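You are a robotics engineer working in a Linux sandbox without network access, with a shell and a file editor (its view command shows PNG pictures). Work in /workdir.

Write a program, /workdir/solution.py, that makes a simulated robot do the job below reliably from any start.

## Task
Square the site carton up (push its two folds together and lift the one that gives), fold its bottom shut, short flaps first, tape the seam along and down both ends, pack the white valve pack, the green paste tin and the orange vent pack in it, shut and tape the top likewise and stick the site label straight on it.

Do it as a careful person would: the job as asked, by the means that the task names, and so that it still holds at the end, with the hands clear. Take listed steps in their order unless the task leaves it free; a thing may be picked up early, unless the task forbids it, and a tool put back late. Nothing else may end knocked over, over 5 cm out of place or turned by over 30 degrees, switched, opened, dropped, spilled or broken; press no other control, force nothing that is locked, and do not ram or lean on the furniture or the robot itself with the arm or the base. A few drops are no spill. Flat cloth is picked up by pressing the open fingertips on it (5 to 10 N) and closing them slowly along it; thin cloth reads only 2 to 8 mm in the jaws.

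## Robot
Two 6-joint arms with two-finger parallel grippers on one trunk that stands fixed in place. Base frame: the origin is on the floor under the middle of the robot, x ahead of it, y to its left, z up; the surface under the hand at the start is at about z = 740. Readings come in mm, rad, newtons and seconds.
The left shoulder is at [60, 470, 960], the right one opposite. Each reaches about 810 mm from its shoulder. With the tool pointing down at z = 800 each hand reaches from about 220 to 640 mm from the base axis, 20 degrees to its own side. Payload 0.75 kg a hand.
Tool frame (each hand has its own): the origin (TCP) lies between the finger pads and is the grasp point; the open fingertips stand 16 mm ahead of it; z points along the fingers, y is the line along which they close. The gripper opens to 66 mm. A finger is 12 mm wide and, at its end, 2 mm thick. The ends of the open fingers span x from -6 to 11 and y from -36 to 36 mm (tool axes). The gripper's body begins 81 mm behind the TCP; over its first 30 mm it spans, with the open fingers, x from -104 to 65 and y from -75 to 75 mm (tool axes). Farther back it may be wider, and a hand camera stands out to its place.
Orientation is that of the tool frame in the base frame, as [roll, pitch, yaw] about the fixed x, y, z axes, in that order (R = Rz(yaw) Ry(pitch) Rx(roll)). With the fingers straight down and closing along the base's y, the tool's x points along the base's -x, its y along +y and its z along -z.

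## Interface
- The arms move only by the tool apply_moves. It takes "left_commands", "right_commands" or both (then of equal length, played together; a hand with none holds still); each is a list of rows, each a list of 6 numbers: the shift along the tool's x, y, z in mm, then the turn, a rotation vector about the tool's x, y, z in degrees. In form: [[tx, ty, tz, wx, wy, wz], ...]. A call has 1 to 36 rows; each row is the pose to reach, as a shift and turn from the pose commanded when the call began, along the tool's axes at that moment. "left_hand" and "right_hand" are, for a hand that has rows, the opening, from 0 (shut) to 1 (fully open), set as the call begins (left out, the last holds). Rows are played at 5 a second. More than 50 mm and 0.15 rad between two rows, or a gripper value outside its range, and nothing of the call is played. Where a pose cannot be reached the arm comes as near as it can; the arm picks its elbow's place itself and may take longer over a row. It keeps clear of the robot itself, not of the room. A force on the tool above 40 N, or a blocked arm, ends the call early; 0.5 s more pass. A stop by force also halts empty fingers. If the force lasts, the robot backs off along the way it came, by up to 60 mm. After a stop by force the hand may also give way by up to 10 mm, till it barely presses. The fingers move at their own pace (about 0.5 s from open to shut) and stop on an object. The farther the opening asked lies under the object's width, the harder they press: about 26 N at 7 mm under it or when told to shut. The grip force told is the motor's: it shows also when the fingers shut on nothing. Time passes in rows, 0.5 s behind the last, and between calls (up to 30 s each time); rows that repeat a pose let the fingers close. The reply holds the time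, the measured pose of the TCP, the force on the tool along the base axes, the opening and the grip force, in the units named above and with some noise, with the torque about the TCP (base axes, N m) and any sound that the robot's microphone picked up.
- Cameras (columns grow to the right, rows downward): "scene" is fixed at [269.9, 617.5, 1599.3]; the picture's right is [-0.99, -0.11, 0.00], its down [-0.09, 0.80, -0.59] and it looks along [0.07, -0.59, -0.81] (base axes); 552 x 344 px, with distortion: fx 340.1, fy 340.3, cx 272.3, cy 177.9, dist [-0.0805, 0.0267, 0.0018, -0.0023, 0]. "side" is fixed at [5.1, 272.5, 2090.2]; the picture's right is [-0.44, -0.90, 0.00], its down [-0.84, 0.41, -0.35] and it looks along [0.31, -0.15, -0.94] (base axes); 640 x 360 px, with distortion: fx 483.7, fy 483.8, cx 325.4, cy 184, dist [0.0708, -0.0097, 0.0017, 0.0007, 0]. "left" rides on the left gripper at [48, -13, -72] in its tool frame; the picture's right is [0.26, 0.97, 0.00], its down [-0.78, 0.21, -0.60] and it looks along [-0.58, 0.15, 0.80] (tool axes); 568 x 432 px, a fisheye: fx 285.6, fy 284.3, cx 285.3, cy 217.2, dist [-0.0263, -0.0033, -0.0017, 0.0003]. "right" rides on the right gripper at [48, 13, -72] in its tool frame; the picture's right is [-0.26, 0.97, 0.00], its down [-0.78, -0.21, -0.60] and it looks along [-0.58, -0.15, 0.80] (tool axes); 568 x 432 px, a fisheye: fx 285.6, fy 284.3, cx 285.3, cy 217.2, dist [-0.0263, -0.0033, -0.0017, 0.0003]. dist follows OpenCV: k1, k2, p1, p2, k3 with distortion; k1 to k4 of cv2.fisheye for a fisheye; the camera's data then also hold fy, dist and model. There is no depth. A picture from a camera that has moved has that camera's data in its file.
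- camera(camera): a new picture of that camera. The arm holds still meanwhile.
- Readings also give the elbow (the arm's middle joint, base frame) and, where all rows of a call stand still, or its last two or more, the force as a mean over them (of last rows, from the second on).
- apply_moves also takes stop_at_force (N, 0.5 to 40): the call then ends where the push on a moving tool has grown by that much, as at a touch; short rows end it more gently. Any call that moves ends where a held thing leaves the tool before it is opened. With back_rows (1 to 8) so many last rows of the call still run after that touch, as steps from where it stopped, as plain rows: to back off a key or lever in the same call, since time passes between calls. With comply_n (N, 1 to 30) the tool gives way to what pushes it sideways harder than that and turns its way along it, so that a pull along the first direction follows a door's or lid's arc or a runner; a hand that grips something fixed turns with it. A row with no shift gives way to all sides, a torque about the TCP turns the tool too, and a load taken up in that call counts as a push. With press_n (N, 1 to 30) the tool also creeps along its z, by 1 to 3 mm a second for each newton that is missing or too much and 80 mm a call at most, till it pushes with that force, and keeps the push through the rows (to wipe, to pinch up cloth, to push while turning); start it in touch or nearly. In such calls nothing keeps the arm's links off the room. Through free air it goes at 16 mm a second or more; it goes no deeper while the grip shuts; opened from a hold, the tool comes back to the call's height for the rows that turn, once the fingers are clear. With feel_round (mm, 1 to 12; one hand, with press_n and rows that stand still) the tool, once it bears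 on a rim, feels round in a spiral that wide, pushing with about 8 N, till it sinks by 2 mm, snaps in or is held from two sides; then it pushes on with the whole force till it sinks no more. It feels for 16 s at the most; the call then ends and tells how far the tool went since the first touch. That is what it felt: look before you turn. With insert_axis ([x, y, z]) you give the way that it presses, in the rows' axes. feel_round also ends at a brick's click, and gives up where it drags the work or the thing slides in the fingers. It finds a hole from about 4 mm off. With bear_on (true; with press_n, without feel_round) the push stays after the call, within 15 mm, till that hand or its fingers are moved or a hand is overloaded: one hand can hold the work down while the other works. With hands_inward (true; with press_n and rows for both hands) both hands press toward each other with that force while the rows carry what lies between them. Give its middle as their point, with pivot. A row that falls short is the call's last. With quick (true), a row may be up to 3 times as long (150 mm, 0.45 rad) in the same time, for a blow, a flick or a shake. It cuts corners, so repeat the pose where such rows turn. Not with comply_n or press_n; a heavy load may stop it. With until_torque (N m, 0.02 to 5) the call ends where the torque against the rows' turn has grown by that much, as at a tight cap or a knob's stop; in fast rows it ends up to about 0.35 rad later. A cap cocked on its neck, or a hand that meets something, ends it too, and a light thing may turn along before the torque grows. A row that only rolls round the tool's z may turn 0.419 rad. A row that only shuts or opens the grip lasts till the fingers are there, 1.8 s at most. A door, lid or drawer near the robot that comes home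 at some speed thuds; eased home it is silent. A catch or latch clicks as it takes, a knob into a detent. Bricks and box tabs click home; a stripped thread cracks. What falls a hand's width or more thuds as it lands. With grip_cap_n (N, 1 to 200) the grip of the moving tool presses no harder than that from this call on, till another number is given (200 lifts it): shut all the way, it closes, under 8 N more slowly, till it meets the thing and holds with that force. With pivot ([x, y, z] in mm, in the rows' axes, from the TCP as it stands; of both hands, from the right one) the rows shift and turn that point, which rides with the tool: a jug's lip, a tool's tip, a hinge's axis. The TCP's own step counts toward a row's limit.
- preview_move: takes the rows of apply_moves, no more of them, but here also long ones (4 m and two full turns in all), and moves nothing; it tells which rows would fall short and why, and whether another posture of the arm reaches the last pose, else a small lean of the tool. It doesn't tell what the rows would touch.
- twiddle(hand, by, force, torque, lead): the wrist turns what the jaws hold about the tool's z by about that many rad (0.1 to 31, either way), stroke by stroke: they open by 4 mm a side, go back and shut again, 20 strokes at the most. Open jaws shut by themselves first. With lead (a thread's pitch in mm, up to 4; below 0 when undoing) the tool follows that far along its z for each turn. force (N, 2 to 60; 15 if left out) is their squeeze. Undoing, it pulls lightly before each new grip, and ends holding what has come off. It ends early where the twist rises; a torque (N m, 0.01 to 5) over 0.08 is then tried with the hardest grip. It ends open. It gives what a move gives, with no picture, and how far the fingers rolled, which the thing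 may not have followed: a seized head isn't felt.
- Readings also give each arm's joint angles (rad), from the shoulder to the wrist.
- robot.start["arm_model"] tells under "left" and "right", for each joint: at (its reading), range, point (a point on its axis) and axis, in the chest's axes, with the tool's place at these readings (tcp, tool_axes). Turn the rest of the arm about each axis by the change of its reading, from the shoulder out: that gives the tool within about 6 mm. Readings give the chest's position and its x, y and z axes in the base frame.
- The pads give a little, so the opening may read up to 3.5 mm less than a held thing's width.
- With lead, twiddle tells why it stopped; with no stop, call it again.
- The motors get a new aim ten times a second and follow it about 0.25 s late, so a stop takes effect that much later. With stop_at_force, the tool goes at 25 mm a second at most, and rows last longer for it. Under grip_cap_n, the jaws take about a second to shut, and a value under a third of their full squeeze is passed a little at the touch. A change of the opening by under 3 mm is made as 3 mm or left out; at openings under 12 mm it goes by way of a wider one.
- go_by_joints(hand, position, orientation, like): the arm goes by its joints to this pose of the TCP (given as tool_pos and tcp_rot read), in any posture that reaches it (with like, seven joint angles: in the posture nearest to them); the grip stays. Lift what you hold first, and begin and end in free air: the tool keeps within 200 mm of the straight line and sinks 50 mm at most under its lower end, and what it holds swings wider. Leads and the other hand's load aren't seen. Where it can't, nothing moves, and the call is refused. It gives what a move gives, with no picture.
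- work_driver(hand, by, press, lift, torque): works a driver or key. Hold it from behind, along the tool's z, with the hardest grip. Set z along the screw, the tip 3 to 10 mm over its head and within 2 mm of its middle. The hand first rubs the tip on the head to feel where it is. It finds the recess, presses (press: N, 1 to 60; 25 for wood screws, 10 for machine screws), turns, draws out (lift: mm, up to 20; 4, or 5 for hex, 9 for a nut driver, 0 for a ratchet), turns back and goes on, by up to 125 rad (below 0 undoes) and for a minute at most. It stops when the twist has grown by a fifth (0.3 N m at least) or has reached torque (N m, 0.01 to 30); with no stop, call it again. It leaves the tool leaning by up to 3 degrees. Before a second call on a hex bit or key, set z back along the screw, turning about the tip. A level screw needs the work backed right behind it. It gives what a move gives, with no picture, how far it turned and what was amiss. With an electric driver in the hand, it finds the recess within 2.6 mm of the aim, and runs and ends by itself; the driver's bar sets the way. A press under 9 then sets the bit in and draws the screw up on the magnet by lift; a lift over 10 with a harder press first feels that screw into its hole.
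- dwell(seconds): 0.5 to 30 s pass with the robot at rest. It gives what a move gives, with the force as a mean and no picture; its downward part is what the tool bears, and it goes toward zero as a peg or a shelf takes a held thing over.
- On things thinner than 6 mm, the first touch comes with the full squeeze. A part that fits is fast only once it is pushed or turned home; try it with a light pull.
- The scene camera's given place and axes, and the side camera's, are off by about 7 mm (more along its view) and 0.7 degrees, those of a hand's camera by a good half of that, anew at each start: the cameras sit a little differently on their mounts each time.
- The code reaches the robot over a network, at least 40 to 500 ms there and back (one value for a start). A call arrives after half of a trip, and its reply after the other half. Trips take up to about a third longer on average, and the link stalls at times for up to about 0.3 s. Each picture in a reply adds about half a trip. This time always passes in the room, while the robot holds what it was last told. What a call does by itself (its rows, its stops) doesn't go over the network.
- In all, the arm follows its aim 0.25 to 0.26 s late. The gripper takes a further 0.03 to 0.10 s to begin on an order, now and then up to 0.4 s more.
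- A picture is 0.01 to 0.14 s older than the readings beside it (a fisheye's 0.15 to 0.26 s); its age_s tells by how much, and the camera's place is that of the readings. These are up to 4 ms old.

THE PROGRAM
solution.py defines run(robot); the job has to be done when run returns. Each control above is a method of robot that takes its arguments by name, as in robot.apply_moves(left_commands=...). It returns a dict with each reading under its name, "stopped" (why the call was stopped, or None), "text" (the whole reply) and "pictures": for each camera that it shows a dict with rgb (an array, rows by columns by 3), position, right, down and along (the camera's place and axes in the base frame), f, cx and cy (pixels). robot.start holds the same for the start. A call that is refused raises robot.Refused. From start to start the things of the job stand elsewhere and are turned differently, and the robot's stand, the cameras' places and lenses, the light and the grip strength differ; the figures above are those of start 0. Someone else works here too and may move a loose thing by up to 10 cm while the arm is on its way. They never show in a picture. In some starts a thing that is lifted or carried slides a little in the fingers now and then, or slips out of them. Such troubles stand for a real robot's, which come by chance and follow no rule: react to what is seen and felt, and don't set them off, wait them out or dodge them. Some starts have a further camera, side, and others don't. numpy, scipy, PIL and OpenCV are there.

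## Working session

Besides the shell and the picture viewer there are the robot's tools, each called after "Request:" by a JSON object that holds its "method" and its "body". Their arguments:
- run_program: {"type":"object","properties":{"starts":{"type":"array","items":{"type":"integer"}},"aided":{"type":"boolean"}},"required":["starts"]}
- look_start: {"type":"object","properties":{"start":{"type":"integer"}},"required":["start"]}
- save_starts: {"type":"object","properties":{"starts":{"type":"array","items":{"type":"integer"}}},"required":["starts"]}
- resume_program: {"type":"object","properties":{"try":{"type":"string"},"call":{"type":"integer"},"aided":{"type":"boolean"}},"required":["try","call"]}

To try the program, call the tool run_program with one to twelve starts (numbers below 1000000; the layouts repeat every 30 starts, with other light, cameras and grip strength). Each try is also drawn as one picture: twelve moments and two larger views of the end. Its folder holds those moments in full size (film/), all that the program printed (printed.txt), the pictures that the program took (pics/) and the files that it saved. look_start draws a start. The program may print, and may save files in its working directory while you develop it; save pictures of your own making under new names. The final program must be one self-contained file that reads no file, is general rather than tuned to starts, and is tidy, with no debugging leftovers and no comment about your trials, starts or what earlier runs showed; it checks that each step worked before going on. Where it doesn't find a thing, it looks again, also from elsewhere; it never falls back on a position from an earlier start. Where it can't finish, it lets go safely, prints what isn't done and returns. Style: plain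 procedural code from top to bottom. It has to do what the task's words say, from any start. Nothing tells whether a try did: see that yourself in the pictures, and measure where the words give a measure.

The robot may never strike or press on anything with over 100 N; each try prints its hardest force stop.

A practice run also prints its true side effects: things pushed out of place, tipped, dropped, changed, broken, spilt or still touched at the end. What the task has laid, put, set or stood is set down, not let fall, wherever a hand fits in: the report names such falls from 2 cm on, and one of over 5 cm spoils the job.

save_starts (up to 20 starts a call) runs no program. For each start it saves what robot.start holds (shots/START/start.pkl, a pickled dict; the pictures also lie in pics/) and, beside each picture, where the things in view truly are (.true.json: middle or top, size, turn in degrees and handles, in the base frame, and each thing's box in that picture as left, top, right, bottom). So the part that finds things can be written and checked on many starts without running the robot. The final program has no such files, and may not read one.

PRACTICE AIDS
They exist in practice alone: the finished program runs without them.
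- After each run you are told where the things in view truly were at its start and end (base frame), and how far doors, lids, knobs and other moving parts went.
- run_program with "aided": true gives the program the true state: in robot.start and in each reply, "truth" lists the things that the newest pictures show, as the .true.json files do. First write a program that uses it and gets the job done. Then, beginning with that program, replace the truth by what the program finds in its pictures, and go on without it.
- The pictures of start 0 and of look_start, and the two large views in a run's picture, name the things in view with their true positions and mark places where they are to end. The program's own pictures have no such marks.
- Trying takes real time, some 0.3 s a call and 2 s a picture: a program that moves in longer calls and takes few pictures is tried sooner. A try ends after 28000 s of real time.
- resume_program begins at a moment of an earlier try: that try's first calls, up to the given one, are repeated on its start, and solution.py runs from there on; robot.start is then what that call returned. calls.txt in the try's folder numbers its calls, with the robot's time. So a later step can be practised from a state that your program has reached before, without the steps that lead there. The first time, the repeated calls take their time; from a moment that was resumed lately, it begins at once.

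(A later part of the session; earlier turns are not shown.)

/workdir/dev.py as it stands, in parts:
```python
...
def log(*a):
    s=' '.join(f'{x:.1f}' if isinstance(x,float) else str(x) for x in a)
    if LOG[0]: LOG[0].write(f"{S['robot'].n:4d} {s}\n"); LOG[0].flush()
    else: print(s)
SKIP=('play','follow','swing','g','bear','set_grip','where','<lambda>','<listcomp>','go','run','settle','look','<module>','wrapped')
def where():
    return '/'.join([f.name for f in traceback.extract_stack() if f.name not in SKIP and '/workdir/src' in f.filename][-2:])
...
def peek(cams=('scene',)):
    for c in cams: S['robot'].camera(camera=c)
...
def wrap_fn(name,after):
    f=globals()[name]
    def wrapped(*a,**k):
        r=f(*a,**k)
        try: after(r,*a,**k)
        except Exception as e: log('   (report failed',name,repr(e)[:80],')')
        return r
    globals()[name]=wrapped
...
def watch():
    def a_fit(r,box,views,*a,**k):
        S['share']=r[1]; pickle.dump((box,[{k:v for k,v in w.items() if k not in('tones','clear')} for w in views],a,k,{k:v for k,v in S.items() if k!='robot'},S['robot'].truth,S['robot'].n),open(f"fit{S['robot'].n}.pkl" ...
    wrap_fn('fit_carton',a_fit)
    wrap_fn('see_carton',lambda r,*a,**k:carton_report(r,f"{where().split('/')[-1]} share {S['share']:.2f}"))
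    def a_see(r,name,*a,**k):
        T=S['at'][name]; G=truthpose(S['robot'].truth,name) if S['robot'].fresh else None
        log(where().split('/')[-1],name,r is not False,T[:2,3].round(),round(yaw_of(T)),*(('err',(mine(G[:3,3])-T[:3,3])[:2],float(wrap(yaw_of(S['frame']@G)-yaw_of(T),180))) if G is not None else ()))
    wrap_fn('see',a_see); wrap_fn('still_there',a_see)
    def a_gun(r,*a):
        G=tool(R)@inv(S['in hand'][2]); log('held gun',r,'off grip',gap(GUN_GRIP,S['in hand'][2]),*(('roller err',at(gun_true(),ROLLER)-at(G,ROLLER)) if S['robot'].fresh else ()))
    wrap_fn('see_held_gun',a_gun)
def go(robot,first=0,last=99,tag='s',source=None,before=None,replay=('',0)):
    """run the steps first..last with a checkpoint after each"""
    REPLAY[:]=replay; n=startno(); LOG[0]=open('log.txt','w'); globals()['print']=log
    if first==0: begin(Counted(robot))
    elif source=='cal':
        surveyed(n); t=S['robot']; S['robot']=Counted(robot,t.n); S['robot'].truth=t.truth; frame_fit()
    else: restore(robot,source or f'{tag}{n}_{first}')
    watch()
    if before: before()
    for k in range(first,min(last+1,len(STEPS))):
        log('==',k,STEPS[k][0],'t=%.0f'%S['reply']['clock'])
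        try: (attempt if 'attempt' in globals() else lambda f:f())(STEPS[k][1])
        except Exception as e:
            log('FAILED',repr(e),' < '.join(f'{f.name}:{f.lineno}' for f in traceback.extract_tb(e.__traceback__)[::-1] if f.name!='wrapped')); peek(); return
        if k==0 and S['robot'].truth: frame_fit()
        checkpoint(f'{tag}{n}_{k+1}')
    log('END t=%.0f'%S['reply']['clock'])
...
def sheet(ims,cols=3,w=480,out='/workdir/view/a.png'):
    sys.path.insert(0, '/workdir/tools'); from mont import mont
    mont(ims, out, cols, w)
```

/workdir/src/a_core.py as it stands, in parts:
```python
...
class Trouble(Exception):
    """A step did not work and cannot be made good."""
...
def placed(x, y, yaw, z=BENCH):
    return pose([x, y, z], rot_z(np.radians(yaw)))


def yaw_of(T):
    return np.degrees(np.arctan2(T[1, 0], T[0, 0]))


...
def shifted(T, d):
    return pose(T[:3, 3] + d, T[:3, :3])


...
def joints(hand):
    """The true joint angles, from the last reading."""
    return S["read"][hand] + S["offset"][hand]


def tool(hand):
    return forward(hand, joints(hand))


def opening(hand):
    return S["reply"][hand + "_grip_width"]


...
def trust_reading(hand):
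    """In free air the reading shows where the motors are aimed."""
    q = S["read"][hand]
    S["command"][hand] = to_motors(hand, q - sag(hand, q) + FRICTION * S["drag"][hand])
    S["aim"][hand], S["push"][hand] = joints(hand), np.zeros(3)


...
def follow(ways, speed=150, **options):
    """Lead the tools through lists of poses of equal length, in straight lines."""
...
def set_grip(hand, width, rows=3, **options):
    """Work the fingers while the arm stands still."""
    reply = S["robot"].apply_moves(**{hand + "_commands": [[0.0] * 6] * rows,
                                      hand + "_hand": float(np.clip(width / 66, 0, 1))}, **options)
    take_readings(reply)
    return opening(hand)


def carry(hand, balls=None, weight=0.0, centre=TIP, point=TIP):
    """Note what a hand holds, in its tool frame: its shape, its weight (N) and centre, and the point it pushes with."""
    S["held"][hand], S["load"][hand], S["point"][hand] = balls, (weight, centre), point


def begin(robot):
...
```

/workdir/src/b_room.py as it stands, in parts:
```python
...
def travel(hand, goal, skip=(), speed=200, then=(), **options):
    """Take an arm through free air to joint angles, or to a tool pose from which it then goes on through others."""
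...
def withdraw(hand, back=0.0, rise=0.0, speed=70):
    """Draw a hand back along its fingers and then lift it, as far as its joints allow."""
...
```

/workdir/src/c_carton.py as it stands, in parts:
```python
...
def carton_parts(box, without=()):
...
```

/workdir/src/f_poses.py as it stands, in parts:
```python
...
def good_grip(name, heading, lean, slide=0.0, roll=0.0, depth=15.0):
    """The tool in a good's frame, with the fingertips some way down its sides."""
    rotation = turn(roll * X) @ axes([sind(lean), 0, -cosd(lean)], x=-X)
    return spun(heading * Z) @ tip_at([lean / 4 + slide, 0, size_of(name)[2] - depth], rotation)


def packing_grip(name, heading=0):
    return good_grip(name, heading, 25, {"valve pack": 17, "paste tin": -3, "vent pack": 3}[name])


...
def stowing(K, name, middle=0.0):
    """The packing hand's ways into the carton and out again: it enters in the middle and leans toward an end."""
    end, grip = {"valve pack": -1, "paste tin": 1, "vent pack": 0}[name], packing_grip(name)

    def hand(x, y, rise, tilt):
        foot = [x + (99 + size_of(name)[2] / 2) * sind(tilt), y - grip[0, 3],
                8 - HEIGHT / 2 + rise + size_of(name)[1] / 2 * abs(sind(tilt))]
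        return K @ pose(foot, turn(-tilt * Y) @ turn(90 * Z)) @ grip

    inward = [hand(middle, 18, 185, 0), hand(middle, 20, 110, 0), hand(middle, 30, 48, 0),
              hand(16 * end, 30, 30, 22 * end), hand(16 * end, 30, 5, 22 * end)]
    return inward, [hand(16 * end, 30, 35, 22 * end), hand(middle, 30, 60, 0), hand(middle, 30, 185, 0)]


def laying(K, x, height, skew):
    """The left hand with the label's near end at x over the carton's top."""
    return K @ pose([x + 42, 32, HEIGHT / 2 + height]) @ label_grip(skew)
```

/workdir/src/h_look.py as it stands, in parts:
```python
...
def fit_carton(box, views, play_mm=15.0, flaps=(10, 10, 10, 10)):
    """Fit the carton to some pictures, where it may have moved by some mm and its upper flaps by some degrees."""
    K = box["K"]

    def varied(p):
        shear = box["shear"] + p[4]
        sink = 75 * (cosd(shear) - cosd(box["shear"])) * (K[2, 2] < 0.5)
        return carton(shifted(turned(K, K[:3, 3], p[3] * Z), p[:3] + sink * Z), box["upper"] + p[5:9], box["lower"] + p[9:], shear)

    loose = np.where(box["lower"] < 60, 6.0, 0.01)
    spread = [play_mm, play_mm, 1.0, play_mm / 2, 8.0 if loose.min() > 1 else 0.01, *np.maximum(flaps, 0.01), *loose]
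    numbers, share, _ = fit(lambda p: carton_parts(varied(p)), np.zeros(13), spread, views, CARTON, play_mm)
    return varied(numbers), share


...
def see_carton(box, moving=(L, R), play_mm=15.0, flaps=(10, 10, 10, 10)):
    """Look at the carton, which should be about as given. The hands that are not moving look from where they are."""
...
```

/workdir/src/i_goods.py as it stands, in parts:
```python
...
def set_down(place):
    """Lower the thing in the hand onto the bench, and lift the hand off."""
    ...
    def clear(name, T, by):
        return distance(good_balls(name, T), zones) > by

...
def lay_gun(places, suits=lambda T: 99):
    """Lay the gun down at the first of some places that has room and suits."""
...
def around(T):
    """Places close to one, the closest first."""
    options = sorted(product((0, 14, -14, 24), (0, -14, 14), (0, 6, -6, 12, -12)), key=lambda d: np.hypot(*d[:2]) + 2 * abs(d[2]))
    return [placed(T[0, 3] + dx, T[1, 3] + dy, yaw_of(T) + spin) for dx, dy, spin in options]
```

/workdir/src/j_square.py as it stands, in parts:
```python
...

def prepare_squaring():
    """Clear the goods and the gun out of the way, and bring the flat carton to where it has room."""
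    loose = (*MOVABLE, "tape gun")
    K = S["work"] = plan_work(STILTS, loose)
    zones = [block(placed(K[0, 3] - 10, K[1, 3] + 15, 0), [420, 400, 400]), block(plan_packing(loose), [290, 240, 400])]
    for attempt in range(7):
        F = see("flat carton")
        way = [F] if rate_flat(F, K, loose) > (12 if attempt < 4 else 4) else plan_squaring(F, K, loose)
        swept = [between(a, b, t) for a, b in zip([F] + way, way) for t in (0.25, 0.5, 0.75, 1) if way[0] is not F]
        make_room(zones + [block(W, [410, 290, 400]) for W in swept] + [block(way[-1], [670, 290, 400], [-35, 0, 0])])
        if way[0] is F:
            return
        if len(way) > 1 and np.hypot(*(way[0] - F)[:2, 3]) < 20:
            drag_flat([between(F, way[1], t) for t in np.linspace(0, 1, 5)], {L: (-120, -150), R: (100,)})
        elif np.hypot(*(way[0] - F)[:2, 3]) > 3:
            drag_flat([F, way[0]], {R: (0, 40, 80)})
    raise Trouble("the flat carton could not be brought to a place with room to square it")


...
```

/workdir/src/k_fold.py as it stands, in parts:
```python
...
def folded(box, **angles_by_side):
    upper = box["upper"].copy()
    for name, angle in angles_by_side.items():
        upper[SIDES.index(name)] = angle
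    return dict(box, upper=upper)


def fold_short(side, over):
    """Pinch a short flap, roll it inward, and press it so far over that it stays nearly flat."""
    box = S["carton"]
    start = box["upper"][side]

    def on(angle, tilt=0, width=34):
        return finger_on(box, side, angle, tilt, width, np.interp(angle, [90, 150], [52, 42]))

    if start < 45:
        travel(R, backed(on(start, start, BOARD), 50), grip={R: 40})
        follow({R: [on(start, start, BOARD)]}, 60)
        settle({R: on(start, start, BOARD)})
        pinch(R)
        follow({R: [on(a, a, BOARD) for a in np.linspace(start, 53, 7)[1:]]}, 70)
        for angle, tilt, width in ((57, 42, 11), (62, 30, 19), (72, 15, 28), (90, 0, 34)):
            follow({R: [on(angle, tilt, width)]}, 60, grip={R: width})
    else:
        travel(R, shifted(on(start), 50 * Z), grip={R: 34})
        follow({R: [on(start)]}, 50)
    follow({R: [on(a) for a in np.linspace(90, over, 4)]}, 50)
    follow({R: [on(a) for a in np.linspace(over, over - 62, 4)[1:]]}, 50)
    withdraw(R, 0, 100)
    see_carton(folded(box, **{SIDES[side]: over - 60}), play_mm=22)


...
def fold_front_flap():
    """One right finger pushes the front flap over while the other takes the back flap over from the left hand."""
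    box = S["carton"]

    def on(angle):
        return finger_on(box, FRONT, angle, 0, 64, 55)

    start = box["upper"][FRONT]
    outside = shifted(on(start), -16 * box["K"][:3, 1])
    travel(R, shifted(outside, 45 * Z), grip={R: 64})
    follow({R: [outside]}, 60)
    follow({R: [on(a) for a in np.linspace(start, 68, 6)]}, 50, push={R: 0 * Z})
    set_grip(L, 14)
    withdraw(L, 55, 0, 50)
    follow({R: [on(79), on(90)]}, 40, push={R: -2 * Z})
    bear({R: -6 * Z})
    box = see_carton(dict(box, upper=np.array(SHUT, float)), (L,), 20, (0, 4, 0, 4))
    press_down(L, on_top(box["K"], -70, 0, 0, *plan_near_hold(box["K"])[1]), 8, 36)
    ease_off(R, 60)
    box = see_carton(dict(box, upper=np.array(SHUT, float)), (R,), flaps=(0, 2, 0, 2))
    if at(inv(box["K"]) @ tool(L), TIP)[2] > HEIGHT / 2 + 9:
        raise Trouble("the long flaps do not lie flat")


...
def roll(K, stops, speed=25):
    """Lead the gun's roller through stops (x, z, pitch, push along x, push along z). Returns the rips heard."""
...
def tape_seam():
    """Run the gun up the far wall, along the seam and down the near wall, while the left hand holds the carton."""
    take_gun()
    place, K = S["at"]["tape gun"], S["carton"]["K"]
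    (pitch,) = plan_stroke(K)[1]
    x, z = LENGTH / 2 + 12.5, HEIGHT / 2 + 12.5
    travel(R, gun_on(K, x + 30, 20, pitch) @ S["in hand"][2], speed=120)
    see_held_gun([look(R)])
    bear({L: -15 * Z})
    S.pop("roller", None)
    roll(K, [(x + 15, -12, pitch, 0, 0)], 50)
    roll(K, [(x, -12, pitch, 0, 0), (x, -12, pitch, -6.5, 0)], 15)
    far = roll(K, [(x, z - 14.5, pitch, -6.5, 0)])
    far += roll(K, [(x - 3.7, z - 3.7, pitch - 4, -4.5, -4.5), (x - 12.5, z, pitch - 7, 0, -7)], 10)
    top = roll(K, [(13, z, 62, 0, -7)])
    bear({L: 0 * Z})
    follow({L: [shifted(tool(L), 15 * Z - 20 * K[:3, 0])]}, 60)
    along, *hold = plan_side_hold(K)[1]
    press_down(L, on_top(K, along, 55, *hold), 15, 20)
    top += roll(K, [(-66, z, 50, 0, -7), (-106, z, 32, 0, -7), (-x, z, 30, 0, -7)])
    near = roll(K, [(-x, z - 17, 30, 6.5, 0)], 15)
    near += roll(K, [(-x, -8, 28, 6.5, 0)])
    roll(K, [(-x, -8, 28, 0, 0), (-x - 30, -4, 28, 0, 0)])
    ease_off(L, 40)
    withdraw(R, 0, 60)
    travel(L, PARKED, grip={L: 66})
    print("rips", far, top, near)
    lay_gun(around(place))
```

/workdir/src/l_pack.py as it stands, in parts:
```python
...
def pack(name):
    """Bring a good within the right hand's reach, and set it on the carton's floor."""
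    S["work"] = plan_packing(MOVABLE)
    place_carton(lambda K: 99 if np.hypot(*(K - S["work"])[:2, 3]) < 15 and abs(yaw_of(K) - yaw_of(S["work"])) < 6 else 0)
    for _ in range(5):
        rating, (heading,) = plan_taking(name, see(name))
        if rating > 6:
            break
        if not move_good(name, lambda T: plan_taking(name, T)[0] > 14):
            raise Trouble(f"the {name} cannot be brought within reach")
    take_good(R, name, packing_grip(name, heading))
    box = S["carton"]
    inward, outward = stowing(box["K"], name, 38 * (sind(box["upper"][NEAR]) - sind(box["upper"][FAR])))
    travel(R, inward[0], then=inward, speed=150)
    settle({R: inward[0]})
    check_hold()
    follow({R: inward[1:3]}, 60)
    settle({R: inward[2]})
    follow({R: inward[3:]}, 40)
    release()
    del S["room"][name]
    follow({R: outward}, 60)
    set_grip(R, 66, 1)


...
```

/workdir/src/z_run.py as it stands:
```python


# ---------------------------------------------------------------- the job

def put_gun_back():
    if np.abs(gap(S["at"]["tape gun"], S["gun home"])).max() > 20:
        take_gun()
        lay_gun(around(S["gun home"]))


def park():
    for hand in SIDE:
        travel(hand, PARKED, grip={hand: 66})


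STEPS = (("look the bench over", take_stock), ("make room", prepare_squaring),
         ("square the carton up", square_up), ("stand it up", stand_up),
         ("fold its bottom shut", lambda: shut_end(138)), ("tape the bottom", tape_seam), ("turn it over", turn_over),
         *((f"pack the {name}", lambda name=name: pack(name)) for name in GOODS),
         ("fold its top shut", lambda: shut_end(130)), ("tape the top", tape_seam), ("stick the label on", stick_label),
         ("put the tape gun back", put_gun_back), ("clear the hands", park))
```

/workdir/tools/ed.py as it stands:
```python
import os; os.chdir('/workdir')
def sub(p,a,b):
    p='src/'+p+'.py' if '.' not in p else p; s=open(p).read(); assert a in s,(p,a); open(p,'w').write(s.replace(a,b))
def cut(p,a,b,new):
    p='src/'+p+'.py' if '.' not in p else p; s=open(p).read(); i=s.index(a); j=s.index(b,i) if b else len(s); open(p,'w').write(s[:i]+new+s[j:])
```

```bash
cd /workdir && python - <<'E'
import sys,re; sys.path.insert(0,'/workdir/tools')
from ed import *
# packing geometry
sub('f_poses','''good_grip(name, heading, 25, {"valve pack": 17, "paste tin": -3, "vent pack": 3}[name])''','''good_grip(name, heading, 27, {"valve pack": 17, "paste tin": -3, "vent pack": 3}[name], 0, 13)''')
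cut('f_poses','    inward = [hand(middle, 18','def laying','''    inward = [hand(middle, 18, 185, 0), hand(middle, 20, 110, 0), hand(middle, 30, 48, 0),
              hand(25 * end, 31, 26, 19 * end), hand(25 * end, 31, 3, 19 * end)]
    return inward, [hand(25 * end, 31, 35, 19 * end), hand(middle, 30, 60, 0), hand(middle, 30, 185, 0)]


''')
sub('l_pack','''    follow({R: inward[3:]}, 40)
''','''    follow({R: inward[3:4]}, 40)
    follow({R: inward[4:]}, 25, push={R: -1.5 * Z})
''')
# carton height is re-centred, taped flaps are fixed
sub('h_look','''    K = box["K"]

    def varied(p):''','''    K = shifted(box["K"], (BENCH - min(T[2, 3] - np.abs(T[2, :3]) @ half for T, _, half, _ in carton_parts(box))) * Z)
    flaps = np.where(box["upper"] == 90, 0, flaps)

    def varied(p):''')
sub('h_look','*np.maximum(flaps, 0.01), *loose]','*np.maximum(flaps, 1e-6), *loose]')
sub('h_look','box["upper"] + p[5:9]','box["upper"] + p[5:9] * (flaps > 0)')
sub('k_fold','''    box = see_carton(dict(box, upper=np.array(SHUT, float)), (L,), 20, (0, 4, 0, 4))''','''    box = see_carton(folded(box, far=90, back=80, near=90, front=82), (L,), 20, (0, 5, 0, 5))''')
sub('k_fold','''(R,), flaps=(0, 2, 0, 2))''','''(R,))''')
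sub('k_fold','''over - 60}), play_mm=22)''','''over / 2 + 3}), play_mm=22, flaps=(6, 6, 6, 6))''')
sub('k_fold','''    top += roll(K, [(-66, z, 50, 0, -7), (-106, z, 32, 0, -7), (-x, z, 30, 0, -7)])
    near = roll(K, [(-x, z - 17, 30, 6.5, 0)], 15)
''','''    top += roll(K, [(-66, z, 50, 0, -7), (-106, z, 32, 0, -7), (-108, z, 32, 0, -2), (-x - 1, z - 4, 30, 0, -1)])
    near = roll(K, [(-x - 1, z - 18, 30, 0, 0), (-x, z - 18, 30, 6.5, 0)], 15)
''')
sub('z_run','def park():','''def park():''')
open('src/z_run.py','a').write('''

def lift_clear(hand):
    """Take a hand away from what it touches: straight up out of the carton, or else back along its fingers."""
    T = tool(hand)
    inside = "carton" in S and (np.abs(at(inv(S["carton"]["K"]) @ T, TIP)) < [105, 70, 50]).all()
    withdraw(hand, *((0, 170) if inside else (70, 60)), 50)


def let_go():
    """After a mishap: stop pushing, put down what is still held, and take both hands clear."""
    for hand in SIDE:
        trust_reading(hand)
    holder, name, taken = S.get("in hand", (None, None, None))
    if holder and opening(holder) < 12:
        del S["in hand"]
        S["at"][name] = placed(*(tool(holder) @ inv(taken))[:2, 3], yaw_of(S["at"][name]))
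        holder = None
    for hand in SIDE:
        if hand != holder:
            carry(hand)
            set_grip(hand, min(66, opening(hand) + 24), grip_cap_n=200)
            if np.abs(joints(hand) - PARKED).max() > 0.1:
                lift_clear(hand)
    if holder:
        withdraw(holder, 0, 170 if name in GOODS and "carton" in S else 40)
        if name in GOODS:
            travel(holder, shifted(S["at"][name] @ taken, 30 * Z), speed=130)
            set_down(S["at"][name])
        else:
            lay_gun(around(S["at"][name]))
    park()


def attempt(step):
    """Do a step; after a mishap, free the hands and begin it anew from what is then seen."""
    for again in (True, True, True, False):
        try:
            return step()
        except (Trouble, S["robot"].Refused) as trouble:
            print("Mishap:", trouble)
            for _ in range(3):
                try:
                    let_go()
                    break
                except (Trouble, S["robot"].Refused) as further:
                    print("While letting go:", further)
            if not again:
                raise Trouble(str(trouble))


def run(robot):
    begin(robot)
    for k, (name, step) in enumerate(STEPS):
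        try:
            attempt(step)
        except Trouble:
            print("Not done:", "; ".join(name for name, _ in STEPS[k:]))
            return
    print("The carton is packed, taped and labelled.")
''')
sub('j_square','''                break
            see("flat carton")
''','''                break
            prepare_squaring()
''')
sub('dev.py',"        try: (attempt if 'attempt' in globals() else lambda f:f())(STEPS[k][1])","        try: attempt(STEPS[k][1]) if retry else STEPS[k][1]()")
sub('dev.py',"replay=('',0)):","replay=('',0),retry=False):")
sub('dev.py',"    wrap_fn('see_held_gun',a_gun)","""    wrap_fn('see_held_gun',a_gun)
    f=globals()['let_go']
    def noted_let_go():
        e=sys.exc_info()[1]; log('   AT',' < '.join(f'{f.name}:{f.lineno}' for f in traceback.extract_tb(e.__traceback__)[::-1] if f.name not in SKIP)); peek(); f()
    globals()['let_go']=noted_let_go""")
E
grep -n "def run\|def go" dev.py src/*.py; python tools/dry.py 4 14 | cut -c1-500
```

```text
dev.py:130:def go(robot,first=0,last=99,tag='s',source=None,before=None,replay=('',0),retry=False):
src/f_poses.py:100:def good_grip(name, heading, lean, slide=0.0, roll=0.0, depth=15.0):
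src/i_goods.py:13:def good_balls(name, T):
src/z_run.py:73:def run(robot):
4 pics 86 1:80/2 2:79/0 3:24/0 4:122/1 5:131/1 6:69/1 7:102/2 8:70/1 9:67/1 10:149/1 11:131/1 12:117/0 13:22/0 14:6/0
14 pics 86 1:97/3 2:82/0 3:25/0 4:122/1 5:132/1 6:69/1 7:95/1 8:74/2 9:67/1 10:149/1 11:131/1 12:117/0 13:38/0 14:7/0
     move_good/take_good l:feeder 3
```

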